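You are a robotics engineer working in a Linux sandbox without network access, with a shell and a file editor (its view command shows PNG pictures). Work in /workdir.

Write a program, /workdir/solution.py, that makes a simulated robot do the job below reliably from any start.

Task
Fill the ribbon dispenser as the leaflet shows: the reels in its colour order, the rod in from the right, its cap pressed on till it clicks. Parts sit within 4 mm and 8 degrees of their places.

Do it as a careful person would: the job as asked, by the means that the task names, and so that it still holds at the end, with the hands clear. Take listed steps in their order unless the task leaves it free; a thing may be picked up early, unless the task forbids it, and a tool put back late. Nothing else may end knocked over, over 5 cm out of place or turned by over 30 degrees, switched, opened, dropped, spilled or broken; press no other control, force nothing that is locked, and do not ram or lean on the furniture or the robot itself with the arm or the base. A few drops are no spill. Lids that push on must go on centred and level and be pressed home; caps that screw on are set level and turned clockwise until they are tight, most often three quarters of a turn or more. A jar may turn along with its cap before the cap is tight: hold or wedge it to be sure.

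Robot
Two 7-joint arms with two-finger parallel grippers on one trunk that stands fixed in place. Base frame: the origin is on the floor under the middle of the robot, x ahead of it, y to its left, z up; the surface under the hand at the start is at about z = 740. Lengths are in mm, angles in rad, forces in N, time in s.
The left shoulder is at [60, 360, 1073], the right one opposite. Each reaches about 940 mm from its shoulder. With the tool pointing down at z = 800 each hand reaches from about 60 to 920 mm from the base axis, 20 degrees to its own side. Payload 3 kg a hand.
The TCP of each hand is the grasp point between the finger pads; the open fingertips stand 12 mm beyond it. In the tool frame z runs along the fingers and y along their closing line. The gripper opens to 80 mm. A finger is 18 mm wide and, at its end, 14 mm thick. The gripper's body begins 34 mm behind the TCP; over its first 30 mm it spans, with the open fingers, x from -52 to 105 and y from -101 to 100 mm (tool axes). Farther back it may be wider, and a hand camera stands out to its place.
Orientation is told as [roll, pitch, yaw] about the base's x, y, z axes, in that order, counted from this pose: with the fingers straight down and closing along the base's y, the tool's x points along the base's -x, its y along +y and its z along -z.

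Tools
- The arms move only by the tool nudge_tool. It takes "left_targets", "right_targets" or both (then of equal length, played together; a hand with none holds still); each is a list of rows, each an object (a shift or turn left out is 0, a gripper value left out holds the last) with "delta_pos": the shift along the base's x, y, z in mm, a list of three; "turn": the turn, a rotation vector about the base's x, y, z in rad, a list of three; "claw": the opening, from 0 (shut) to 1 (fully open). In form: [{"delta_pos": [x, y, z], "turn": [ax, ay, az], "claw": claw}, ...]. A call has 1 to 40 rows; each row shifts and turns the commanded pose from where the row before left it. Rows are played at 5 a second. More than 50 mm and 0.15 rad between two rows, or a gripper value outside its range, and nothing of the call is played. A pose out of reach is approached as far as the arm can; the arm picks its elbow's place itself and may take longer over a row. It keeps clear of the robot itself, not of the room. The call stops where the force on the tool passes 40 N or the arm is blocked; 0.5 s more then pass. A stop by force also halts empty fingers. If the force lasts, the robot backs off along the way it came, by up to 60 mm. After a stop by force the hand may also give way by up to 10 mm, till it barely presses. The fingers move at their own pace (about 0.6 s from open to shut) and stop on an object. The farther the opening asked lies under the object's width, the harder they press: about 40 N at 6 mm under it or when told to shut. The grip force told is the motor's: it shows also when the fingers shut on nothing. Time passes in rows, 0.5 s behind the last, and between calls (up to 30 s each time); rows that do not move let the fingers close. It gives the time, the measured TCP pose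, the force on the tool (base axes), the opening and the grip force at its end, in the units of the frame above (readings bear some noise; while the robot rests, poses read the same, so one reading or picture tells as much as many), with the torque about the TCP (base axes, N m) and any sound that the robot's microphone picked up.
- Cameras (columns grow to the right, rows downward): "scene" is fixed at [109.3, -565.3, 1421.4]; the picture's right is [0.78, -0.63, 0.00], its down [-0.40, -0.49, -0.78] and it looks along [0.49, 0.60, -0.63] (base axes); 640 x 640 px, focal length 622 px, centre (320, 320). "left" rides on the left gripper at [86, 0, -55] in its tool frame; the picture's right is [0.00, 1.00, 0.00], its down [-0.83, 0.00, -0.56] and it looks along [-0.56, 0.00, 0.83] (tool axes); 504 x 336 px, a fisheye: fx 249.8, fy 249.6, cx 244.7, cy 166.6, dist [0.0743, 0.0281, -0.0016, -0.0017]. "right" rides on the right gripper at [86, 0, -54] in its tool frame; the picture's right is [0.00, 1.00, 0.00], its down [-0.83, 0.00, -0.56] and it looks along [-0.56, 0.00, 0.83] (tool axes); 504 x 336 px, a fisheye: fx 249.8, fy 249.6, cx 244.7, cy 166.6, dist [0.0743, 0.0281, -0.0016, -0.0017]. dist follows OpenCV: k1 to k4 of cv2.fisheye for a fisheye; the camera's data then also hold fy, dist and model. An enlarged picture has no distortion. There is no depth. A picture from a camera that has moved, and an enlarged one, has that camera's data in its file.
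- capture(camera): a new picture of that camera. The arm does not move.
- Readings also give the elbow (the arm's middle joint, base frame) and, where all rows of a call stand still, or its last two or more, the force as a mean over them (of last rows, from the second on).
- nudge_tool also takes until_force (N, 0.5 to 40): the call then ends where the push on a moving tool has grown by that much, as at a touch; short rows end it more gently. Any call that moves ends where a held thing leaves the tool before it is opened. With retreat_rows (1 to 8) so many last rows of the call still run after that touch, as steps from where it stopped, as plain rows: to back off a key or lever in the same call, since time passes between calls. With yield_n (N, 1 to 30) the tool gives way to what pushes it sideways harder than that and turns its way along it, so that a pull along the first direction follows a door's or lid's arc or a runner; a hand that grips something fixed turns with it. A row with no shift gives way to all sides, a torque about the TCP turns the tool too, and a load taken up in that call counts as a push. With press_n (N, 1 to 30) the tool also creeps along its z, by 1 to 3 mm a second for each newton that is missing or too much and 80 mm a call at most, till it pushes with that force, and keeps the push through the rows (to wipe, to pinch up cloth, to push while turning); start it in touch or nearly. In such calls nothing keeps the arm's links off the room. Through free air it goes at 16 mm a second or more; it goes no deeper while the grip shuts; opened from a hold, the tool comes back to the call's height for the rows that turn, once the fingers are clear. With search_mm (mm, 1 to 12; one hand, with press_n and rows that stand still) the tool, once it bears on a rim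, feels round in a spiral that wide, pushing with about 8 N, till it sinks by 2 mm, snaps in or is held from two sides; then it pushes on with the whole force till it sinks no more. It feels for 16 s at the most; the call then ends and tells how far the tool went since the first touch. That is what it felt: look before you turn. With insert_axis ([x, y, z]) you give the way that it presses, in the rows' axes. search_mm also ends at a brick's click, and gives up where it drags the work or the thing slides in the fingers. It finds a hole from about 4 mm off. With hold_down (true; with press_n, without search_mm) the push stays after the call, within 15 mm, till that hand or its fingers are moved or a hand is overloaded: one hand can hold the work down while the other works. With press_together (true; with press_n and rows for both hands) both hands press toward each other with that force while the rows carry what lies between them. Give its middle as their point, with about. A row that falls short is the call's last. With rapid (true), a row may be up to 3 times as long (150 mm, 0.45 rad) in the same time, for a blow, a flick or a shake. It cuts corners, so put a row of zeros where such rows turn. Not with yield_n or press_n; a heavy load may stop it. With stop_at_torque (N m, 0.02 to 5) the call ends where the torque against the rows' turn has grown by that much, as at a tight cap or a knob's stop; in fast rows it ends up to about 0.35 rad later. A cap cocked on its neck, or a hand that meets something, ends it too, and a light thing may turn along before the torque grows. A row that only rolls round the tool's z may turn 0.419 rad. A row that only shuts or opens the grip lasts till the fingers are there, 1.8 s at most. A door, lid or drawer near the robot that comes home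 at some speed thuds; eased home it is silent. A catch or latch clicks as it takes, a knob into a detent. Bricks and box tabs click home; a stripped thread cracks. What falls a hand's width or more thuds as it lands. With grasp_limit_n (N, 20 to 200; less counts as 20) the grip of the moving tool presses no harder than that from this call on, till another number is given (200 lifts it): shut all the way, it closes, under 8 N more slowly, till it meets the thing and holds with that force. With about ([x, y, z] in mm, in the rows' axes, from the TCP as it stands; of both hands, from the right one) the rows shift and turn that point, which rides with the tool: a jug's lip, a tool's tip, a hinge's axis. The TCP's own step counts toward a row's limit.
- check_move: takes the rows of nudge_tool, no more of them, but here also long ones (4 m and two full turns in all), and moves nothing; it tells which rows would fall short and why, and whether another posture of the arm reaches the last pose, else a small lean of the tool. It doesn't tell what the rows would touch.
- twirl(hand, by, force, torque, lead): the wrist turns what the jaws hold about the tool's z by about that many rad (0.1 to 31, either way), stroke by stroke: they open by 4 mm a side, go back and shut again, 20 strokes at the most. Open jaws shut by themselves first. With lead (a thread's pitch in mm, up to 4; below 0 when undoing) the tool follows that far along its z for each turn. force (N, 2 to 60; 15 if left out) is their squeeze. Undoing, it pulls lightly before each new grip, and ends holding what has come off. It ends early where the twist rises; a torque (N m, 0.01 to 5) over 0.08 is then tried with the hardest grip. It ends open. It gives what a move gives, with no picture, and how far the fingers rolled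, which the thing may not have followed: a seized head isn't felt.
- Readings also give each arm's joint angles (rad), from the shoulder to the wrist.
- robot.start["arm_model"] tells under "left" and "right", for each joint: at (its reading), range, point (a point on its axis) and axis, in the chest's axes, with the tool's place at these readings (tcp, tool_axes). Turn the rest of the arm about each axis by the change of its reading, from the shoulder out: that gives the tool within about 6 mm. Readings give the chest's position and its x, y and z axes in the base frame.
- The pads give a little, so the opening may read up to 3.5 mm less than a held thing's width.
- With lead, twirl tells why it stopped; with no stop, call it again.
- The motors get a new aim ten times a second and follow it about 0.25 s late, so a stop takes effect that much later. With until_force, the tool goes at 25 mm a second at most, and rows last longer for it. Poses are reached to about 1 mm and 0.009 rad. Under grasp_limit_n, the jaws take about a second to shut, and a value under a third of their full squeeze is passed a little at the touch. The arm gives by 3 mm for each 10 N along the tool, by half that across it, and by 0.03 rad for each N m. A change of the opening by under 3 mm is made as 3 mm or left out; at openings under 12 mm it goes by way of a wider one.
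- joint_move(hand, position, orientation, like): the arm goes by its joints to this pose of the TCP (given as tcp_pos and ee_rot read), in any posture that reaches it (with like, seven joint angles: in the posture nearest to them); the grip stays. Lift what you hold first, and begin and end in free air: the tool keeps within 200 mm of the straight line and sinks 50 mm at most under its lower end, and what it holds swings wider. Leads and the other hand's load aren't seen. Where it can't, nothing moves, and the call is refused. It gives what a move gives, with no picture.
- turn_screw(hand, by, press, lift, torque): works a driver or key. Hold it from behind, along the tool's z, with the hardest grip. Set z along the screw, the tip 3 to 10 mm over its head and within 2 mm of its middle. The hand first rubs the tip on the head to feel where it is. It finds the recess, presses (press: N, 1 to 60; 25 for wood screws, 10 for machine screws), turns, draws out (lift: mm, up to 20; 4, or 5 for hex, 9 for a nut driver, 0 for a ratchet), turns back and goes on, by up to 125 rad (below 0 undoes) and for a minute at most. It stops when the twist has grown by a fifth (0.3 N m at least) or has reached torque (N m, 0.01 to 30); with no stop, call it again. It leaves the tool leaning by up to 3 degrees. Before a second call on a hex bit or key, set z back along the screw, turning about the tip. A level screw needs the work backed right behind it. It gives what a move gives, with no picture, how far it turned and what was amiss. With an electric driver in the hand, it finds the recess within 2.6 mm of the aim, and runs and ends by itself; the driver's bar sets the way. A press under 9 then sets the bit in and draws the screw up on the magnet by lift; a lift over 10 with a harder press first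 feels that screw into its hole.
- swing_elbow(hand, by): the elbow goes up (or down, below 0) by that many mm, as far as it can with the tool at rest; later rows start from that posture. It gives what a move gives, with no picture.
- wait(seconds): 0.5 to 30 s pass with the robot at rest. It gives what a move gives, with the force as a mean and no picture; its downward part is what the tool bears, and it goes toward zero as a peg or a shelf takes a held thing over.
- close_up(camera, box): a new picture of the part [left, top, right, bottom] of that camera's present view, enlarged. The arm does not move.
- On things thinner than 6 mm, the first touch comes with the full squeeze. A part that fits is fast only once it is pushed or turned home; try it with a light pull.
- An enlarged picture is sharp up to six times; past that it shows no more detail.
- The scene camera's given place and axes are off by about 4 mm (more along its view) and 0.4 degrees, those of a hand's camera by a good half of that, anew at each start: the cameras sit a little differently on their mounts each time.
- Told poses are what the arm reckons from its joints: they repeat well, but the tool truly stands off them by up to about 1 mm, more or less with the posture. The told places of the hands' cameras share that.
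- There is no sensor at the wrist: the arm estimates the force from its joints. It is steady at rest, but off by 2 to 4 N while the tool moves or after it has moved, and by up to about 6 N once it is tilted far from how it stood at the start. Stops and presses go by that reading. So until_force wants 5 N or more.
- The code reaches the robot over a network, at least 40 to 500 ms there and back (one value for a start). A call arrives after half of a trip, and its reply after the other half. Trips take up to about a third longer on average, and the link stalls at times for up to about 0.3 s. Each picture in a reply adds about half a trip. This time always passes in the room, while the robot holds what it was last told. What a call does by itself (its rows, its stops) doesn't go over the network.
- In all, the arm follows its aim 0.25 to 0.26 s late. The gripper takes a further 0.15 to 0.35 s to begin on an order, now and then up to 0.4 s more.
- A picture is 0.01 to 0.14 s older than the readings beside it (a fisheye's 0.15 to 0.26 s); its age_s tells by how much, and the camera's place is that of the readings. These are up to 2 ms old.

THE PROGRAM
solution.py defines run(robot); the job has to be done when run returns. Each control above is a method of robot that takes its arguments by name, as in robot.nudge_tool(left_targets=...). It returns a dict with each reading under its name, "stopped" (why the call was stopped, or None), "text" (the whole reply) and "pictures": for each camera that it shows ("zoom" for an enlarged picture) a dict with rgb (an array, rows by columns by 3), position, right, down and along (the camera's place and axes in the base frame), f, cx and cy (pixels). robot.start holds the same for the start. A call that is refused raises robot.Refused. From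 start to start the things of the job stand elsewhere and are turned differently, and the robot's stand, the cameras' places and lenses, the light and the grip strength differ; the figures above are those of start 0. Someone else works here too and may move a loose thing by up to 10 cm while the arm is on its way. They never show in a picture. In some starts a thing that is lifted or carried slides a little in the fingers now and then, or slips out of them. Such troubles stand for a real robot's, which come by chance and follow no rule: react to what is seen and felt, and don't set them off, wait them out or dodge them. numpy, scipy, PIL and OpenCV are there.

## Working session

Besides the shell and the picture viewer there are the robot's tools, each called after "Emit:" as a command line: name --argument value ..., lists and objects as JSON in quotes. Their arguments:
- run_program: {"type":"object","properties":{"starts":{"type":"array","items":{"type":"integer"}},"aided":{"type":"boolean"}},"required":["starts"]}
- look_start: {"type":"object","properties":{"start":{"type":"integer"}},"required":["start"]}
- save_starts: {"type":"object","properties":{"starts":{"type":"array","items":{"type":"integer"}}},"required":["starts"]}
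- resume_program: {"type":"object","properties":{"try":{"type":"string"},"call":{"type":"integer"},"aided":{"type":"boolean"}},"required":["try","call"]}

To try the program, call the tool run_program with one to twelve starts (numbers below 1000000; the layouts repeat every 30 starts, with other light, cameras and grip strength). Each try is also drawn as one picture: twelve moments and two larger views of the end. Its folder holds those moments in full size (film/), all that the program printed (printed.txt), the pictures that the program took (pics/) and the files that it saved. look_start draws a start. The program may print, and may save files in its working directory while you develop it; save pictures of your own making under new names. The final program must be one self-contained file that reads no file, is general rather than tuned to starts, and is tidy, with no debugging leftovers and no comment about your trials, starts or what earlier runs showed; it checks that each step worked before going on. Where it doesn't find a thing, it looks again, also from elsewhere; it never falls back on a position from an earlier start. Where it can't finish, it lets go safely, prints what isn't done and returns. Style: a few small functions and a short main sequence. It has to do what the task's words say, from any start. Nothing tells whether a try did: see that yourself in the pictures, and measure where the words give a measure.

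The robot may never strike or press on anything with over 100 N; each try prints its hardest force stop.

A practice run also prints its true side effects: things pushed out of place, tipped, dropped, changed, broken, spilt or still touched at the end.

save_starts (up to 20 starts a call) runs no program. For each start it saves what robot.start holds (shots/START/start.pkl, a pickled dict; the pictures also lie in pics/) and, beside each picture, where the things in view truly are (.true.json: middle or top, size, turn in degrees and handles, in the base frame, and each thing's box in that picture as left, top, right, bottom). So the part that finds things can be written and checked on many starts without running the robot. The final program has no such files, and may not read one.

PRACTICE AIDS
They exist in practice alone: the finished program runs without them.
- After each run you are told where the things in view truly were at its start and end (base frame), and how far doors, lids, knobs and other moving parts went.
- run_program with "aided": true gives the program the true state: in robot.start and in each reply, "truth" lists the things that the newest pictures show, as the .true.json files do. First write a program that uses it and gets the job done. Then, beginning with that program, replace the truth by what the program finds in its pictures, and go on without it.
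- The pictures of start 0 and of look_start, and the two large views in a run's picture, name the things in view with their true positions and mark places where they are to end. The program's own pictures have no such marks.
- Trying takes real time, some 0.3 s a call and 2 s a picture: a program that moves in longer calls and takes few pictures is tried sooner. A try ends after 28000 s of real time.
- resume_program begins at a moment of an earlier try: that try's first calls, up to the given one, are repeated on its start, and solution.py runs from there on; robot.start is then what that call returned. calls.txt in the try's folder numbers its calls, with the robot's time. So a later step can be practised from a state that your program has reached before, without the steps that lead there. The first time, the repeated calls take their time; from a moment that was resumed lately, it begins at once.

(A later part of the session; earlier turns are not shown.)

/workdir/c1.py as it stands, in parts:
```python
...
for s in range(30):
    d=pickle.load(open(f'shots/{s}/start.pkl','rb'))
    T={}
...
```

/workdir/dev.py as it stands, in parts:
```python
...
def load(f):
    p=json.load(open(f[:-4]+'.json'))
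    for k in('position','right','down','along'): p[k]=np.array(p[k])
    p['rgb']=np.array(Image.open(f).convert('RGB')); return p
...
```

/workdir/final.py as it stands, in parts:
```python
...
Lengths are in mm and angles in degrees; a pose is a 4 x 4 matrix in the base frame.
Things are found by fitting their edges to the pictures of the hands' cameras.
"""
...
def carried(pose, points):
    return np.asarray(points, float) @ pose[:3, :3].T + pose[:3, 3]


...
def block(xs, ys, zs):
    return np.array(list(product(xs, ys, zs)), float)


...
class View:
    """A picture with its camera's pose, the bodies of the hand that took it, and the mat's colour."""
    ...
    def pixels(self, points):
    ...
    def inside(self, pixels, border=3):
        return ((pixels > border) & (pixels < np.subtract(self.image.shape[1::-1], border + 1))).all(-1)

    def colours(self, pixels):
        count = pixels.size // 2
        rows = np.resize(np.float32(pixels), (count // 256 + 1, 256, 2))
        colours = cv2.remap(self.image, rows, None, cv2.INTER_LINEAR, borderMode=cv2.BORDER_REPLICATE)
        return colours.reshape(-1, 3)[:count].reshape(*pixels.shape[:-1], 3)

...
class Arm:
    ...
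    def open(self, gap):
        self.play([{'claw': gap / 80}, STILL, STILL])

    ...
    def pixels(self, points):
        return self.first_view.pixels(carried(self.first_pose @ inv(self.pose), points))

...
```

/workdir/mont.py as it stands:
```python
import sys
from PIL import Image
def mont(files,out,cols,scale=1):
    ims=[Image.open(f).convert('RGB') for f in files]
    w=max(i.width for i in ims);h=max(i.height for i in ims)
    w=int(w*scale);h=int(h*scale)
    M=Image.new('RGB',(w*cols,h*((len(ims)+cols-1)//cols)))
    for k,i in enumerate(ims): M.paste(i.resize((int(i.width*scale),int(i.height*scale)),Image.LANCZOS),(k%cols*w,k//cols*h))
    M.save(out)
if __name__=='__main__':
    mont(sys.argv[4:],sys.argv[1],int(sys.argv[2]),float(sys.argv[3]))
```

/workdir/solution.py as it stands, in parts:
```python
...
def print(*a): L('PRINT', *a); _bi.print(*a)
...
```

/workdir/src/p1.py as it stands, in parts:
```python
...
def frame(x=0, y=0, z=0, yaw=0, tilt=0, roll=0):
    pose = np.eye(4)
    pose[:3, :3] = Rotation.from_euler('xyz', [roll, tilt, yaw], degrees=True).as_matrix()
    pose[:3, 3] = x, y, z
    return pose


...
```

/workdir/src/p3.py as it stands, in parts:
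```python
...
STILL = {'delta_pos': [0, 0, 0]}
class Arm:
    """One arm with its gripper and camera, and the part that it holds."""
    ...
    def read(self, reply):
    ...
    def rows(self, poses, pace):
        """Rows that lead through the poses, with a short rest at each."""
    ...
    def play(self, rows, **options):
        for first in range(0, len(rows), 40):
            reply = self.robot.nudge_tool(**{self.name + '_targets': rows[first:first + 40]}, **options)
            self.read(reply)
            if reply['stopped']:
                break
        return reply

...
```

View /workdir/v/m.png

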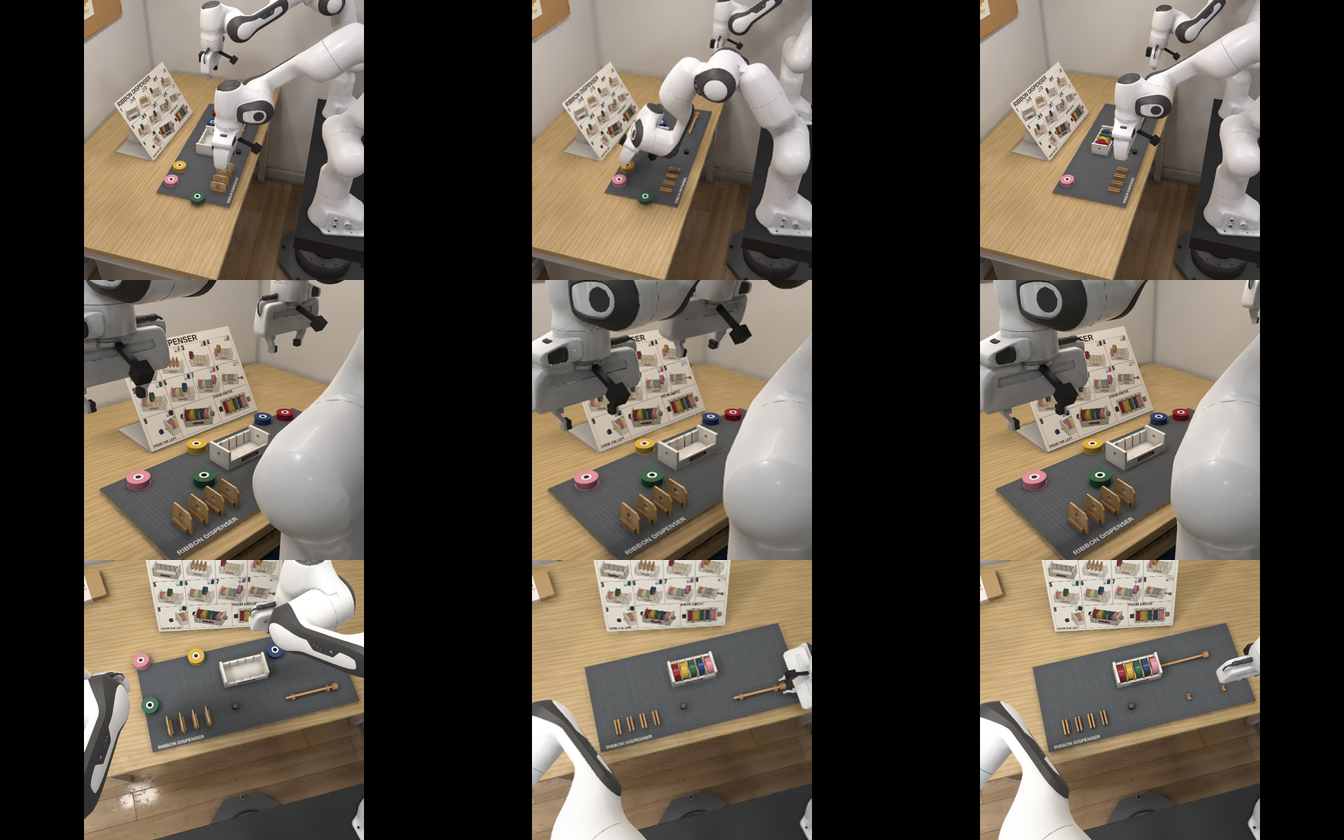

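```bash
cd /workdir && cat > w1.py <<'E'
import pickle, numpy as np, cv2, sys
from final import *
tiles=[]
for s in range(int(sys.argv[1]),int(sys.argv[2])):
    d=pickle.load(open(f'shots/{s}/start.pkl','rb'))
    im=d['pictures']['right']['rgb'].copy()
    v=View(d['pictures']['right'])
    for z,col in ((740,(255,0,0)),(0,(0,160,255))):
      for y in range(-1000,-400,100):
        P=np.array([(x,y,z) for x in np.arange(300 if z else -200,1100 if z else 500,20)],float)
        px=v.pixels(P); ok=((P-v.eye)@v.camera[:3,2])>10
        for p in px[ok]: cv2.circle(im,tuple(np.int32(p)),0 if y%500 else 1,col,-1)
    cv2.putText(im,str(s),(5,25),0,.8,(255,255,0),2)
    tiles.append(im[:,:300])
while len(tiles)%5: tiles.append(tiles[0]*0)
cv2.imwrite('v/m.png',np.vstack([np.hstack(tiles[i:i+5]) for i in range(0,len(tiles),5)])[...,::-1])
E
python w1.py 0 15
```

```text
(no output)
```

View /workdir/v/m.png

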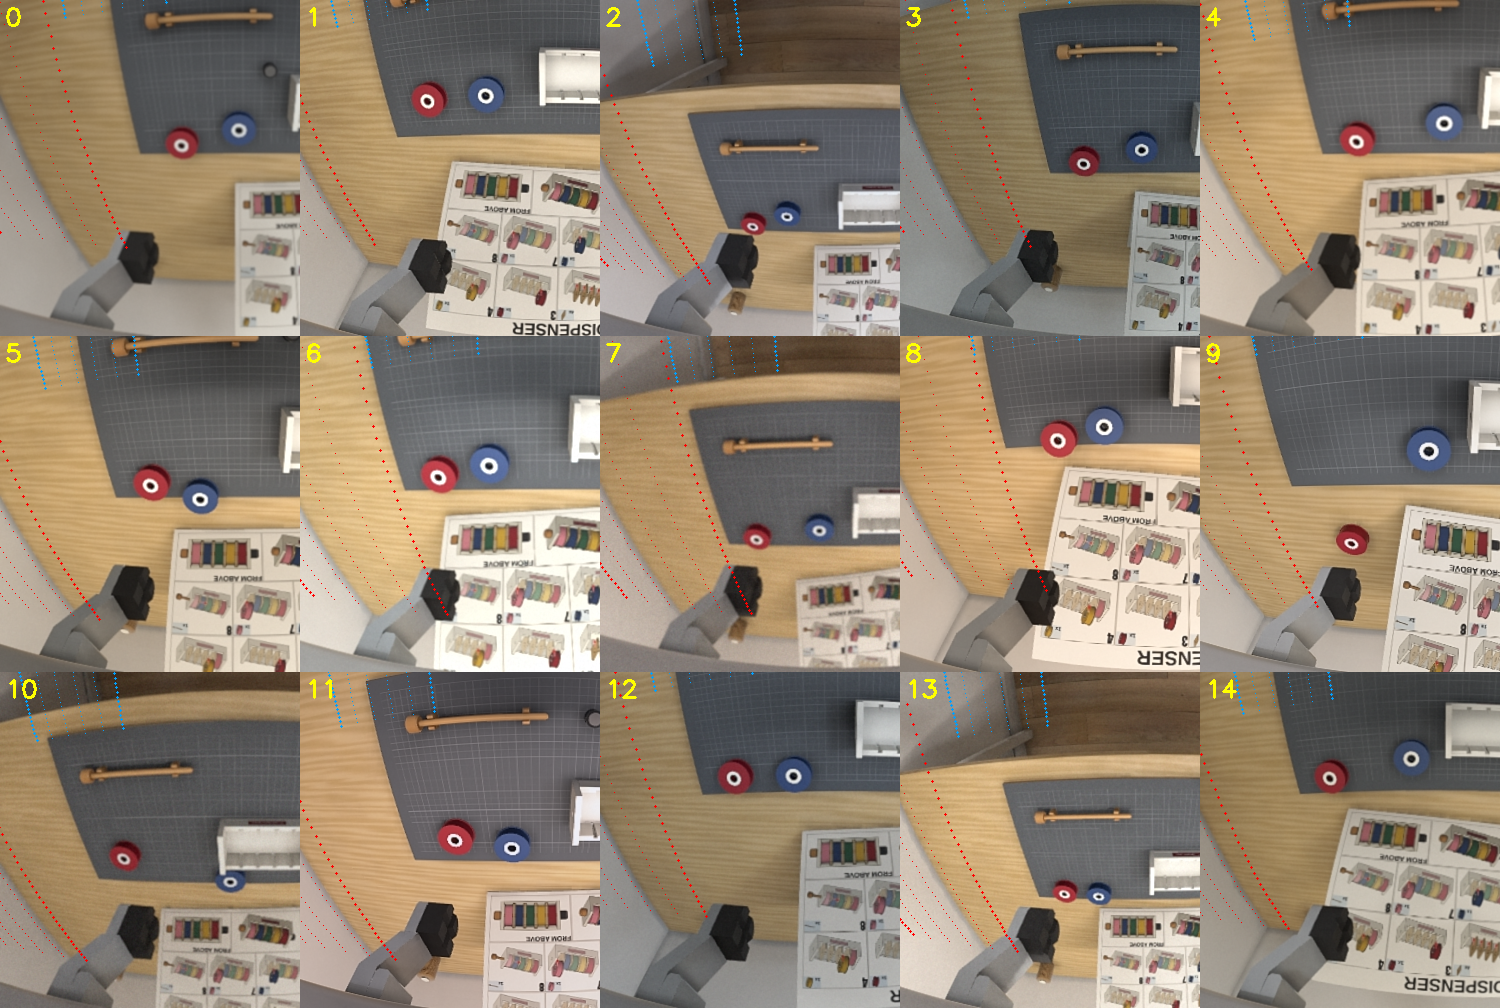

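```bash
cd /workdir && cat > e3.py <<'E'

np.set_printoptions(precision=2, suppress=True, linewidth=200)
def run(robot):
    f = open('log.txt', 'w', buffering=1)
    L, R = Arm(robot, 'left', 1), Arm(robot, 'right', -1)
    def show(tag, r, arm): print(tag, 't%.0f' % r['t'], 'tcp', np.array(r[arm.name + '_tcp_pos']), 'elbow', np.array(r[arm.name + '_elbow']), 'q', np.array(r[arm.name + '_joint angles']), r['stopped'], file=f)
    def go(arm, *a, **k):
        r = arm.play(arm.rows([frame(*a, **k)], 35) + [STILL]); show(f'{arm.name} {a} {k}', r, arm); return r
    go(L, 420, 400, 1050)
    show('start', robot.start, R)
    r = robot.check_move(right_targets=R.rows([frame(500, -250, 900, 90, 62)], 150)); print(r['text'], list(r), file=f)
    for k in range(2):
        go(R, 420, -400, 1000); go(R, 420, -200, 1000, tilt=-10); go(R, 600, -50, 900); go(R, 600, -50, 900, 70, 10); go(R, 600, -50, 900, -70, 10); go(R, 420, -400, 1000)
        go(R, 600, -250, 900); go(R, 600, -250, 900, 0, 62); go(R, 600, -250, 900, 0, 0); go(R, 600, -50, 900); go(R, 420, -400, 1000)
        go(R, 550, -250, 900, -90, 45); go(R, 650, -300, 900, -90, 45); go(R, 650, -100, 900, -90, 45); go(R, 420, -400, 1000)
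        r = robot.swing_elbow(hand='right', by=200); R.read(r); show('swing', r, R); print(r['text'][:300], file=f)
    go(R, 550, -250, 900, -90, 45)
    r = robot.swing_elbow(hand='right', by=200); R.read(r); show('swing', r, R); print(r['text'][:300], file=f)
    r = robot.joint_move(hand='right', position=[420, -400, 1000], orientation=[0, 0, 0], like=[0, -.4, 0, 2.5, 0, 1, 0]); R.read(r); show('joint', r, R); print(r['text'][:300], file=f)
    go(R, 600, -250, 900); go(R, 600, -250, 900, 0, 62);  go(R, 600, -250, 900, 60, 62); go(R, 420, -400, 1000)
    r = robot.joint_move(hand='right', position=[420, -400, 1000], orientation=[0, 0, 0], like=[0, -.4, 0, 2.5, 0, 1, 0]); R.read(r); show('joint', r, R); print(r['text'][:300], file=f)
E
cat src/p1.py src/p2.py src/p3.py e3.py > solution.py
```

```text
(no output)
```

Emit:
run_program --starts '[0]' --aided true

```text
start 0: the program ran to its end; ended at 122 s after 42 calls; force stops 0; side effects: none; picture: runs/014_start0/film.png
truly, at the start (base frame, mm): divider middle [535.0, 255.0, 771.0], turned -90.0 degrees; divider middle [535.0, 213.0, 771.0], turned -90.0 degrees; divider middle [535.0, 171.0, 771.0], turned -90.0 degrees; divider middle [535.0, 129.0, 771.0], turned -90.0 degrees; ribbon reel middle [741.0, -283.0, 758.0], turned 152.0 degrees; ribbon reel middle [745.0, 142.0, 758.0], turned 136.0 degrees; ribbon reel middle [635.0, 235.0, 758.0], turned -90.0 degrees; ribbon reel middle [713.0, -182.0, 758.0], turned -3.0 degrees; ribbon reel middle [742.0, 267.0, 758.0], turned -56.0 degrees; wooden rod middle [535.0, -223.0, 764.0], turned -85.0 degrees; end cap middle [615.0, -134.0, 757.0], turned 65.0 degrees; ribbon dispenser middle [660.0, -25.0, 775.0], turned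 -90.0 degrees; ribbon dispenser board middle [620.0, -25.0, 752.0], turned -90.0 degrees; ribbon dispenser leaflet middle [935.0, 20.0, 873.0], turned -89.0 degrees
truly, at the end (base frame, mm): divider middle [535.0, 255.0, 771.0], turned -90.0 degrees; divider middle [535.0, 213.0, 771.0], turned -90.0 degrees; divider middle [535.0, 171.0, 771.0], turned -90.0 degrees; divider middle [535.0, 129.0, 771.0], turned -90.0 degrees; ribbon reel middle [741.0, -283.0, 758.0], turned 152.0 degrees; ribbon reel middle [745.0, 142.0, 758.0], turned 136.0 degrees; ribbon reel middle [635.0, 235.0, 758.0], turned -90.0 degrees; ribbon reel middle [713.0, -182.0, 758.0], turned -3.0 degrees; ribbon reel middle [742.0, 267.0, 758.0], turned -56.0 degrees; wooden rod middle [535.0, -223.0, 764.0], turned -85.0 degrees; end cap middle [615.0, -134.0, 757.0], turned 65.0 degrees
```

```bash
cd /workdir && cut -c1-250 runs/014_start0/log.txt
```

```text
left (420, 400, 1050) {} t2 tcp [ 420.   399.8 1050.2] elbow [ -37.9  360.8 1385. ] q [-0.04 -0.56 -0.07  2.67 -0.04  1.03 -0.07] None
start t0 tcp [ 618.3 -172.1 1084.8] elbow [ 172. -325. 1378.] q [ 0.23  0.11  0.09  1.89 -0.01  1.14  0.33] None
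every row is in reach ['stopped', 'text', 'every row is in reach', 'truth', 'pictures']
right (420, -400, 1000) {} t5 tcp [ 420.1 -400.  1000.2] elbow [ -13.9 -373.  1390.9] q [ 0.02 -0.48 -0.14  2.75 -0.08  0.87 -0.05] None
right (420, -200, 1000) {'tilt': -10} t7 tcp [ 419.9 -199.6 1000.8] elbow [ -10.1 -358.1 1392.1] q [ 0.23 -0.46  0.22  2.77  0.04  0.66  0.41] None
right (600, -50, 900) {} t10 tcp [599.5 -50.5 899.4] elbow [ 257.1 -285.  1322.7] q [ 0.26  0.45  0.28  1.93 -0.18  0.78  0.63] None
right (600, -50, 900, 70, 10) {} t13 tcp [600.6 -50.5 899.1] elbow [ 278.8 -289.1 1304.9] q [ 0.16  0.54  0.43  1.79 -0.38  1.03 -0.44] None
right (600, -50, 900, -70, 10) {} t19 tcp [600.4 -50.8 899.5] elbow [ 249.1 -275.9 1325. ] q [0.36 0.43 0.13 1.95 0.17 0.74 1.58] None
right (420, -400, 1000) {} t23 tcp [ 419.1 -400.3 1000. ] elbow [ -15.1 -377.  1390. ] q [ 0.04 -0.49 -0.16  2.75 -0.1   0.88 -0.03] None
right (600, -250, 900) {} t25 tcp [ 600.  -249.7  899.4] elbow [ 217.9 -327.3 1356.9] q [ 0.21  0.26 -0.01  2.21  0.    0.67  0.2 ] None
right (600, -250, 900, 0, 62) {} t29 tcp [ 600.3 -250.4  900.9] elbow [ 366.1 -319.9 1180.2] q [0.12 0.98 0.03 1.07 0.13 2.15 0.16] None
right (600, -250, 900, 0, 0) {} t32 tcp [ 599.8 -249.6  900.2] elbow [ 218.1 -327.  1356.9] q [ 0.2   0.26 -0.    2.21  0.01  0.68  0.19] None
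right (600, -50, 900) {} t34 tcp [600.2 -50.1 899.4] elbow [ 245.2 -263.9 1325.1] q [ 0.45  0.44  0.08  1.94 -0.06  0.77  0.56] None
right (420, -400, 1000) {} t38 tcp [ 420.1 -400.6 1000.2] elbow [ -16.1 -382.9 1389.8] q [ 0.08 -0.49 -0.2   2.75 -0.12  0.87 -0.02] None
right (550, -250, 900, -90, 45) {} t42 tcp [ 550.1 -249.5  899.6] elbow [ 208.  -353.1 1364.1] q [ 0.09  0.21 -0.07  2.34  1.09  0.95  0.76] None
right (650, -300, 900, -90, 45) {} t44 tcp [ 649.8 -299.5  899.9] elbow [ 272.  -366.  1320.8] q [ 0.02  0.45 -0.12  1.97  0.99  1.09  0.83] None
right (650, -100, 900, -90, 45) {} t46 tcp [ 650.1 -100.3  900.7] elbow [ 272. -300. 1314.] q [0.27 0.48 0.01 1.94 1.12 0.85 1.01] None
right (420, -400, 1000) {} t51 tcp [ 420.  -399.6  998.7] elbow [ -15.  -391.2 1388.9] q [ 0.14 -0.49 -0.26  2.75 -0.16  0.87  0.01] None
swing t52 tcp [ 420.1 -399.5  998.8] elbow [ -15.  -391.2 1388.9] q [ 0.14 -0.49 -0.26  2.75 -0.16  0.87  0.01] None
t: 51.5
left_tcp_pos: [420.0, 399.9, 1050.3]
left_ee_rot: [0.0, 0.0, 0.002]
left_contact_force: [0.8, -0.7, 1.1]
left_moment: [-0.06, -0.04, 0.03]
left_finger_gap: 80.0
left_grasp_force: 0.1
left_joint angles: [-0.042, -0.559, -0.066, 2.67, -0.042, 1.03, -0.073]
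left_elbow: [-38.1, 361.1, 1385.0]
ri
right (420, -400, 1000) {} t53 tcp [ 419.2 -400.5  999.9] elbow [ -17.1 -392.2 1388.9] q [ 0.14 -0.5  -0.26  2.75 -0.16  0.88  0.01] None
right (420, -200, 1000) {'tilt': -10} t55 tcp [ 419.8 -200.1  999.9] elbow [  -3.  -371.9 1393.1] q [ 0.33 -0.45  0.11  2.77 -0.04  0.66  0.47] None
right (600, -50, 900) {} t58 tcp [599.8 -50.2 900. ] elbow [ 248.1 -269.9 1325. ] q [ 0.4   0.44  0.13  1.94 -0.07  0.78  0.57] None
right (600, -50, 900, 70, 10) {} t61 tcp [600.3 -49.9 900.4] elbow [ 267.9 -274.  1309. ] q [ 0.29  0.51  0.29  1.8  -0.29  1.   -0.5 ] None
right (600, -50, 900, -70, 10) {} t67 tcp [600.2 -50.2 900.2] elbow [ 242.9 -262.9 1326. ] q [0.48 0.43 0.01 1.95 0.25 0.76 1.53] None
right (420, -400, 1000) {} t71 tcp [ 419.5 -399.3  999.7] elbow [ -16.9 -394.  1388.3] q [ 0.15 -0.5  -0.27  2.75 -0.17  0.88  0.02] None
right (600, -250, 900) {} t73 tcp [ 599.8 -249.6  900.2] elbow [ 215.  -318.  1357.9] q [ 0.34  0.26 -0.13  2.22  0.06  0.67  0.16] None
right (600, -250, 900, 0, 62) {} t76 tcp [ 600.2 -250.   900.2] elbow [ 366.1 -307.8 1173.9] q [ 0.19  1.   -0.09  1.04  0.2   2.19  0.11] None
right (600, -250, 900, 0, 0) {} t80 tcp [ 599.8 -249.3  900.9] elbow [ 214. -317. 1358.] q [ 0.35  0.26 -0.15  2.22  0.07  0.67  0.16] None
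right (600, -50, 900) {} t82 tcp [599.7 -50.4 899.3] elbow [ 238.1 -252.2 1325. ] q [ 0.56  0.43 -0.04  1.94  0.03  0.77  0.5 ] None
right (420, -400, 1000) {} t85 tcp [ 419.7 -400.1 1000.6] elbow [ -19.1 -405.8 1386.9] q [ 0.22 -0.51 -0.34  2.75 -0.22  0.88  0.06] None
right (550, -250, 900, -90, 45) {} t90 tcp [ 549.1 -250.7  899.6] elbow [ 207.  -343.1 1364. ] q [ 0.24  0.22 -0.23  2.34  1.12  0.97  0.73] None
right (650, -300, 900, -90, 45) {} t92 tcp [ 650.2 -299.7  899.9] elbow [ 274.1 -345.  1320. ] q [ 0.19  0.47 -0.3   1.97  1.06  1.15  0.8 ] None
right (650, -100, 900, -90, 45) {} t94 tcp [650.6 -99.3 900.3] elbow [ 269.1 -285.  1313. ] q [ 0.39  0.49 -0.13  1.93  1.18  0.89  0.99] None
right (420, -400, 1000) {} t99 tcp [ 420.2 -400.2  998.8] elbow [ -18.  -417.8 1385. ] q [ 0.29 -0.52 -0.41  2.75 -0.27  0.89  0.09] None
swing t100 tcp [ 420.1 -399.8  998.9] elbow [ -14.8 -382.  1390. ] q [ 0.08 -0.49 -0.2   2.75 -0.13  0.87 -0.02] None
t: 99.8
left_tcp_pos: [419.7, 400.1, 1050.3]
left_ee_rot: [0.0, 0.0, 0.002]
left_contact_force: [-0.1, 0.7, -0.4]
left_moment: [-0.18, -0.06, 0.1]
left_finger_gap: 80.0
left_grasp_force: 0.1
left_joint angles: [-0.042, -0.559, -0.066, 2.67, -0.042, 1.03, -0.073]
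left_elbow: [-38.1, 361.1, 1385.0]
ri
right (550, -250, 900, -90, 45) {} t104 tcp [ 549.8 -251.7  899.7] elbow [ 207.  -353.2 1365.2] q [ 0.09  0.21 -0.08  2.34  1.09  0.94  0.75] None
swing t105 tcp [ 549.8 -251.7  899.7] elbow [ 207.  -353.2 1365.2] q [ 0.09  0.21 -0.08  2.34  1.09  0.94  0.75] None
t: 105.3
left_tcp_pos: [420.0, 399.6, 1050.1]
left_ee_rot: [0.0, 0.0, 0.002]
left_contact_force: [-0.5, -1.0, 0.1]
left_moment: [-0.08, -0.18, 0.1]
left_finger_gap: 80.0
left_grasp_force: 0.1
left_joint angles: [-0.042, -0.559, -0.065, 2.67, -0.04, 1.03, -0.073]
left_elbow: [-38.1, 361.1, 1385.0]
ri
joint t108 tcp [ 419.8 -400.1  999.7] elbow [  -9.9 -333.  1390.9] q [-0.23 -0.48  0.12  2.75  0.07  0.87 -0.17] None
t: 107.5
left_tcp_pos: [420.0, 399.5, 1050.0]
left_ee_rot: [0.0, 0.002, 0.002]
left_contact_force: [-0.5, -1.5, 0.2]
left_moment: [0.08, -0.13, 0.16]
left_finger_gap: 80.0
left_grasp_force: 0.1
left_joint angles: [-0.042, -0.559, -0.065, 2.67, -0.04, 1.03, -0.073]
left_elbow: [-38.1, 361.1, 1385.0]

right (600, -250, 900) {} t110 tcp [ 599.5 -249.5  899.9] elbow [ 222.  -350.9 1357. ] q [-0.09  0.27  0.29  2.21 -0.12  0.67  0.28] None
right (600, -250, 900, 0, 62) {} t113 tcp [ 599.3 -249.6  899.9] elbow [ 369.1 -343.1 1177.3] q [-0.01  1.    0.26  1.07  0.01  2.15  0.26] None
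right (600, -250, 900, 60, 62) {} t116 tcp [ 601.3 -249.8  900.7] elbow [ 336.1 -286.  1231.2] q [ 0.16  0.82  0.35  1.43 -0.74  1.95 -0.39] None
right (420, -400, 1000) {} t120 tcp [ 419.5 -399.6  999. ] elbow [  -7.9 -315.9 1389. ] q [-0.33 -0.49  0.23  2.75  0.14  0.87 -0.21] None
joint t122 tcp [ 420.2 -400.2  999.8] elbow [ -10.2 -333.  1391. ] q [-0.23 -0.48  0.13  2.75  0.07  0.87 -0.17] None
t: 121.5
left_tcp_pos: [420.0, 399.5, 1050.2]
left_ee_rot: [0.0, 0.0, 0.002]
left_contact_force: [0.6, -1.1, 0.4]
left_moment: [0.1, -0.02, 0.08]
left_finger_gap: 80.0
left_grasp_force: 0.1
left_joint angles: [-0.042, -0.559, -0.065, 2.67, -0.04, 1.03, -0.073]
left_elbow: [-38.1, 361.1, 1385.0]
righ
```

```bash
cd /workdir && python - <<'E'
import pickle,numpy as np
np.set_printoptions(precision=1,suppress=True,linewidth=200)
for s in (5,):
    M=pickle.load(open(f'runs/013_start{s}/moves.pkl','rb'))
    for m in M:
        d=np.sum([r.get('delta_pos',[0,0,0]) for r in m[2]],axis=0)
        print(m[0],m[1],len(m[2]),'d',d,'->',m[3],np.degrees(m[4]),m[5] and m[5][:50],m[7])
E
grep -v "^ " runs/013_start5/log.txt | cut -c1-200 | head -22; python mont.py v/m.png 2 1 runs/013_start5/film/{09*,10*}
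```

```text
1 left 14 d [ -10.6 -238.5  -40.2] -> [420.4, 199.5, 1000.2] [ -0.2 -10.    0.1] None [-0.6, -0.6, 1.0]
3 right 11 d [ -62.7 -150.   -33.9] -> [420.2, -200.3, 1000.0] [ 0.1 -9.8 -0.1] None [-0.6, 0.1, -1.0]
7 right 12 d [  -0.2 -199.7    0. ] -> [419.5, -400.0, 1000.2] [-0.1 -0.5  0.2] None [-0.5, -0.3, -2.1]
9 left 14 d [ 115.9 -124.2 -118.1] -> [535.9, 75.4, 881.8] [ 0.3 -0.3  0. ] None [-0.6, -0.5, 0.0]
12 left 7 d [-1.   0.6  3.2] -> [535.1, 76.2, 885.8] [-0.1  0.   0. ] None [-0.5, 0.5, 0.4]
16 left 10 d [-39.3  -0.2   1.1] -> [496.1, 75.6, 886.5] [ -0.1 -19.8  -0.1] None [-1.5, 0.5, 0.7]
19 left 13 d [ 75.    0.4 -16.7] -> [570.5, 76.7, 869.8] [ 0.2 19.9 -0.2] None [-1.7, -0.5, 1.3]
22 left 19 d [-45.6  40.4   9.1] -> [526.0, 116.5, 879.2] [-0.1 10.2 70.2] None [-1.9, -0.4, 0.5]
25 left 31 d [ -1.1 -81.6  -0.2] -> [525.3, 34.5, 878.4] [  0.    9.6 -70. ] None [0.9, -0.5, 0.3]
27 left 22 d [-105.3  365.5  121.6] -> [419.6, 399.4, 1000.2] [ 0.   0.4 -0.1] None [0.5, 1.1, -0.3]
29 right 23 d [ 115.2  475.2 -112.2] -> [534.8, 74.7, 887.7] [0.1 0.4 0.1] None [-2.1, 0.9, -0.7]
33 right 10 d [-39.3   0.5   2.2] -> [495.6, 75.0, 890.0] [  0.3 -19.9  -0.4] None [-0.8, 0.9, 0.7]
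36 right 13 d [ 75.2   0.3 -17.2] -> [570.9, 74.9, 872.6] [-0.1 20.   0.5] None [-0.6, -0.9, 0.5]
39 right 19 d [-46.3  41.4   9.4] -> [523.3, 116.8, 882.5] [ 0.   9.9 69.8] None [-2.1, 0.2, 0.9]
42 right 30 d [  1.3 -82.6  -0.5] -> [526.6, 35.1, 881.9] [  0.1  10.  -69.8] None [-0.8, 0.3, -0.1]
45 right 22 d [-76.6  40.1  96.1] -> [449.3, 75.9, 977.6] [  0.2 -30.    0.1] None [-1.6, -0.4, 1.1]
49 right 17 d [-69.9 129.  -24.6] -> [409.9, 148.7, 1077.7] [ -0.3 -13.1   0.4] None [-3.0, -0.1, -0.9]
50 left 7 d [ 0.4  0.6 -0.2] -> [420.5, 400.3, 1000.4] [ 0.1 -0.3 -0.1] None [0.6, -0.5, 0.2]
51 right 24 d [  10.1 -548.7  -77.7] -> [418.0, -317.4, 1076.6] [ 0.1 -1.8  0.1] stopped in row 17 (right hand): the arm was blocke [-1.6, 0.1, 0.2]
[6 t7 cpu1] mat [[319.29864501953125, 224.72850036621094], [343.348388671875, -280.3167419433594], [625.5656127929688, -266.87786865234375], [601.515869140625, 238.16738891601562]]
[6 t7 cpu1] locate dispenser
[6 t7 cpu2] search pic 5 dispenser white q 0.83 0.83 0.83 0.83 at [511.3  75.3 745.1   0.1  -0.    0. ] moved 18.2 err [ 1.3  0.3 -2.9] (y-90.0 t0)
[10 t16 cpu2] watch left ok pic 10 dispenser white q 0.86 at [510.1  76.  745.   -0.   -0.1  -0. ] moved 1.4 err [ 0.  1. -3.] (y-90.0 t0)
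[16 t23 cpu2] fit pic 14 dispenser white q 0.87 at [510.2  75.9 744.7   0.   -0.3  -0.1] moved 0.5 err [ 0.   0.9 -3.3] (y-90.0 t0)
[19 t27 cpu2] fit pic 17 dispenser white q 0.81 at [511.5  75.5 745.6  -0.   -0.6  -0. ] moved 1.4 err [ 1.2  0.5 -2.4] (y-90.0 t0)
[22 t32 cpu2] fit pic 20 dispenser white q 0.94 at [508.6  76.2 745.    0.1  -0.1  -0. ] moved 1.6 err [-1.4  1.2 -3. ] (y-90.0 t0)
[25 t40 cpu2] fit pic 23 dispenser white q 0.93 at [508.4  75.1 745.    0.1  -0.1   0.2] moved 1.7 err [-1.6 -0.  -3. ] (y-90.0 t0)
[26 t40 cpu2] fit pic 26 dispenser white q 0.91 at [510.5  75.8 745.    0.    0.1  -0.1] moved 0.7 err [ 0.6  0.8 -3. ] (y-90.0 t0)
[26 t40 cpu2] mount left [-1.2  2.2 -2.9  0.1  0.   0.2] grey [83.2 82.3 82.7] box [509.7  75.2 748.    0.   -0.    0. ]
[33 t55 cpu2] fit pic 31 dispenser white q 0.87 at [509.   75.  746.9   0.2  -0.   -0. ] moved 1.1 err [-1.1 -0.  -1.1] (y-90.0 t0)
[36 t59 cpu2] fit pic 34 dispenser white q 0.82 at [509.6  75.3 746.6   0.3  -0.5   0. ] moved 1.7 err [-0.7  0.3 -1.4] (y-90.0 t0)
[39 t64 cpu3] fit pic 37 dispenser white q 0.93 at [508.6  75.  747.4   0.2   0.1   0. ] moved 1.3 err [-1.3 -0.  -0.6] (y-90.0 t0)
[42 t71 cpu3] fit pic 40 dispenser white q 0.91 at [509.9  74.1 747.    0.3   0.2   0. ] moved 1.3 err [-0. -1. -1.] (y-90.0 t0)
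[43 t71 cpu3] fit pic 43 dispenser white q 0.91 at [509.3  76.6 747.1   0.2   0.    0. ] moved 1.5 err [-0.7  1.5 -0.9] (y-90.0 t0)
[43 t71 cpu3] mount right [ 0.5  1.6 -0.4 -0.  -0.   0. ] grey [73.2 73.1 72.4] box [510.   75.5 748.    0.2  -0.    0. ]
[46 t77 cpu4] search pic 46 leaflet white q 0.57 0.71 0.52 0.47 at [700.7  20.1 734.4   0.8  -0.   -0. ] moved 12.6 err [  8.9 -10.5  -4.9] (y-89.0 t0)
[47 t77 cpu4] order ('red', 'yellow', 'green', 'blue', 'pink')
[49 t82 cpu4] nudge_tool ['right_targets'] right hand out of reach, approached as far as the arm can: row 8 (row 8: the arm would meet the other arm; sho ('right', [409.9, 148.7, 1077.7], [-3.0, -0.1,
[49 t82 cpu4] MISHAP in travel the right hand fell short
[49 t82 cpu4] PRINT Stopped because the right hand fell short. Not done: everything
[51 t88 cpu4] nudge_tool ['right_targets'] stopped in row 17 (right hand): the arm was blocked; the commanded pose is now the measured one ('right', [418.0, -317.4, 1076.6], [-1.6, 0.1, 0.2], 79.9)
```

View /workdir/runs/013_start5/film.png

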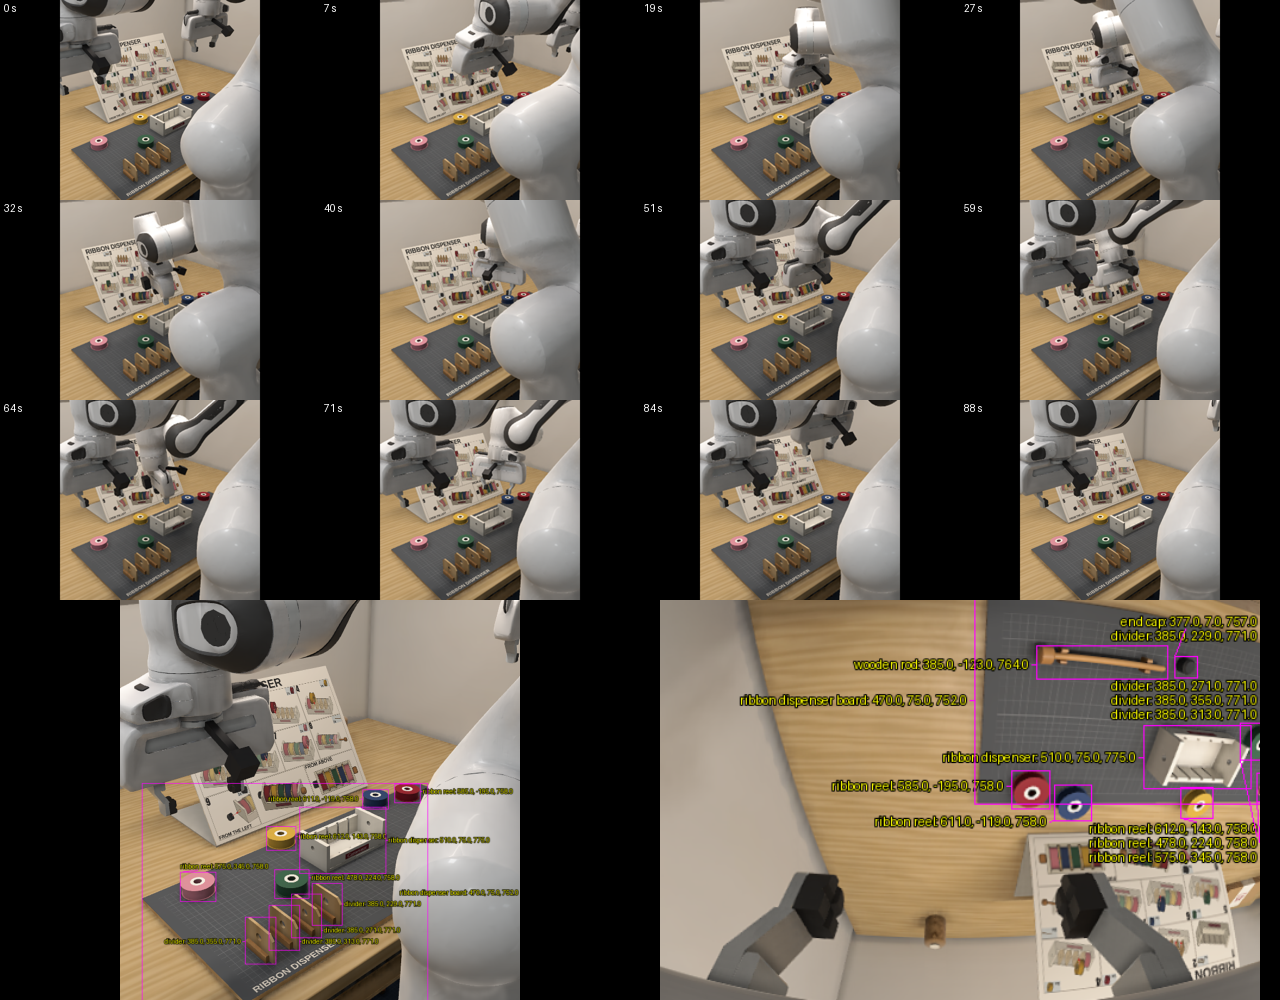

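```bash
cd /workdir && cat > w2.py <<'E'
import pickle, numpy as np, cv2, sys, json, glob
from final import *
tiles=[]
for s in (1,5,9,10,13,2):
    d=pickle.load(open(f'shots/{s}/start.pkl','rb'))
    T=[]
    for f in glob.glob(f'shots/{s}/pics/*.true.json'):
        j=json.load(open(f)); T+=j if isinstance(j,list) else j.get('things',[])
    b=[t for t in T if t['name']=='ribbon dispenser'][0]; B=frame(b['centre'][0],b['centre'][1],740,b['yaw']+90)
    print(s,b['centre'],b['yaw']+90)
    v=View(d['pictures']['right'],grey=1)
    xs=np.arange(600,-500,-3); ys=np.arange(0,-900,-3)
    P=carried(B,block(xs,ys,(0,))); im=v.colours(v.pixels(P)); im[~v.inside(v.pixels(P))]=0
    im=np.uint8(im.reshape(len(xs),len(ys),3)).copy()
    for y in (500,600,700): cv2.line(im,(y//3,0),(y//3,1000),(255,0,0),1)
    cv2.line(im,(0,200),(400,200),(0,255,0),1)
    tiles.append(im)
cv2.imwrite('v/m.png',np.vstack([np.hstack(tiles[i:i+3]) for i in range(0,len(tiles),3)])[...,::-1])
E
python w2.py; grep -h "  aim" runs/013_start{0,2,3}/log.txt | sed 's/.*aim//' | tr -d '[]' | python -c "
import sys,numpy as np
A=np.array([[float(x) for x in l.split()] for l in sys.stdin]); print(len(A), A.mean(0).round(2), A.std(0).round(2), abs(A).max(0))"; python - <<'E'
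import pickle,numpy as np
np.set_printoptions(precision=2,suppress=True,linewidth=200)
M=pickle.load(open('/workdir/runs/013_start0/moves.pkl','rb'))
last={}
k=0
for m in M:
    d=np.sum([r.get('delta_pos',[0,0,0]) for r in m[2]],axis=0)
    if m[1] in last and m[0]>90 and k<45:
        k+=1; print(m[0],m[1],len(m[2]),'cmd',d,'moved-cmd',np.array(m[3])-last[m[1]]-d,'stop' if m[5] else '', 'UF' if m[6] else '')
    last[m[1]]=np.array(m[3])
E
```

```text
1 [610.0, 75.0, 775.0] 0.0
5 [510.0, 75.0, 775.0] 0.0
9 [610.0, -75.0, 775.0] 0.0
10 [560.0, 75.0, 775.0] 0.0
13 [660.0, 25.0, 775.0] 0.0
2 [660.0, 25.0, 775.0] 0.0
141 [-0.01  0.   -0.02 -0.    0.01  0.02] [0.35 0.36 0.38 0.19 0.19 0.17] [0.9 1.1 1.  0.4 0.5 0.4]
91 left 16 cmd [ 114.16 -144.75 -147.39] moved-cmd [-0.56  0.35 -0.41]  
92 left 3 cmd [0 0 0] moved-cmd [-0.1  0.1  0.1]  
94 left 3 cmd [ 0.42 -0.52  0.09] moved-cmd [ 0.38 -0.28 -0.29]  
95 left 3 cmd [-0.38  0.28  0.29] moved-cmd [ 0.38 -0.28 -0.29]  
96 left 3 cmd [-0.38  0.28  0.29] moved-cmd [-0.62  0.52  0.71]  
97 left 3 cmd [ 0.62 -0.52 -0.71] moved-cmd [ 0.48 -0.48 -0.29]  
98 left 13 cmd [ -0.48   0.48 -59.71] moved-cmd [-0.02  0.12 -0.59]  UF
99 left 3 cmd [ 0.02 -0.12  0.59] moved-cmd [ 0.68 -0.58  0.61]  
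100 left 3 cmd [-0.68  0.58 -0.61] moved-cmd [-0.72  0.12 -0.49]  
101 left 3 cmd [ 0.72 -0.12  0.49] moved-cmd [ 0.08 -0.08  0.51]  
102 left 3 cmd [-0.08  0.08 -0.51] moved-cmd [ 0.08 -0.18  0.51]  
103 left 4 cmd [0 0 0] moved-cmd [ 0.  -0.1 -0.9]  
104 left 15 cmd [ 125.83 -239.33   64.71] moved-cmd [-0.23  1.23  0.19]  
107 left 3 cmd [ 0.33 -0.75  0.32] moved-cmd [-0.13 -0.65 -0.32]  
108 left 3 cmd [0.08 0.69 0.32] moved-cmd [0.42 0.11 0.78]  
109 left 3 cmd [-0.42 -0.11 -0.78] moved-cmd [ 0.42  0.11 -0.52]  
110 left 3 cmd [-0.42 -0.11  0.52] moved-cmd [-0.68  0.11  0.28]  
111 left 23 cmd [  0.73  -0.15 -54.28] moved-cmd [-0.43 -0.05 -0.62]  UF
112 left 3 cmd [0 0 0] moved-cmd [ 0.  -0.2  0.1]  
113 left 4 cmd [ 0.  0. 60.] moved-cmd [-0.9  0.4  0. ]  
117 left 12 cmd [-124.32  155.06  -10.34] moved-cmd [ 0.82 -0.26 -0.36]  
118 left 3 cmd [0 0 0] moved-cmd [0.  0.  0.1]  
120 left 3 cmd [-0.96  0.28  0.3 ] moved-cmd [ 0.16  0.52 -0.4 ]  
121 left 3 cmd [-0.16 -0.52  0.4 ] moved-cmd [-0.14 -0.88 -0.1 ]  
122 left 3 cmd [0.14 0.88 0.1 ] moved-cmd [0.06 0.52 0.3 ]  
123 left 3 cmd [-0.06 -0.52 -0.3 ] moved-cmd [-0.64 -0.38  0.3 ]  
124 left 14 cmd [  0.64   0.38 -60.3 ] moved-cmd [-0.34 -0.38  0.3 ]  UF
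125 left 3 cmd [ 0.34  0.38 -0.3 ] moved-cmd [-0.34  0.02  0.1 ]  
126 left 3 cmd [ 0.34 -0.02 -0.1 ] moved-cmd [-0.24  0.12  0.1 ]  
127 left 4 cmd [0 0 0] moved-cmd [0. 0. 0.]  
128 left 14 cmd [ 126.11 -182.74   64.9 ] moved-cmd [ 0.59  0.24 -0.3 ]  
131 left 3 cmd [-0.88 -0.34  0.93] moved-cmd [ 0.18 -0.26  0.47]  
132 left 3 cmd [-0.09  0.25 -0.47] moved-cmd [-0.51 -0.05 -0.33]  
133 left 3 cmd [0.51 0.09 0.33] moved-cmd [0.19 0.71 0.57]  
134 left 3 cmd [-0.19 -0.75 -0.57] moved-cmd [ 0.29 -0.55 -0.63]  
135 left 22 cmd [ -0.38   0.56 -51.37] moved-cmd [ 0.18 -0.36  1.17]  UF
136 left 3 cmd [0 0 0] moved-cmd [-0.1 -0.1  0. ]  
137 left 4 cmd [ 0.  0. 60.] moved-cmd [ 0.1  0.  -0.1]  
141 left 14 cmd [-125.68  225.15  -14.67] moved-cmd [-0.12 -0.45  0.07]  
142 left 3 cmd [0 0 0] moved-cmd [-0.1  0.   0. ]  
144 left 3 cmd [ 0.14  0.41 -0.25] moved-cmd [-0.14 -0.41  0.25]  
145 left 3 cmd [ 0.14  0.41 -0.25] moved-cmd [ 0.26  0.59 -0.65]  
146 left 3 cmd [-0.26 -0.59  0.65] moved-cmd [-0.14 -0.31  0.35]  
147 left 3 cmd [ 0.14  0.31 -0.35] moved-cmd [ 0.26  0.19 -0.15]  
148 left 13 cmd [ -0.26  -0.19 -59.85] moved-cmd [-0.04 -0.01 -0.35]  UF
```

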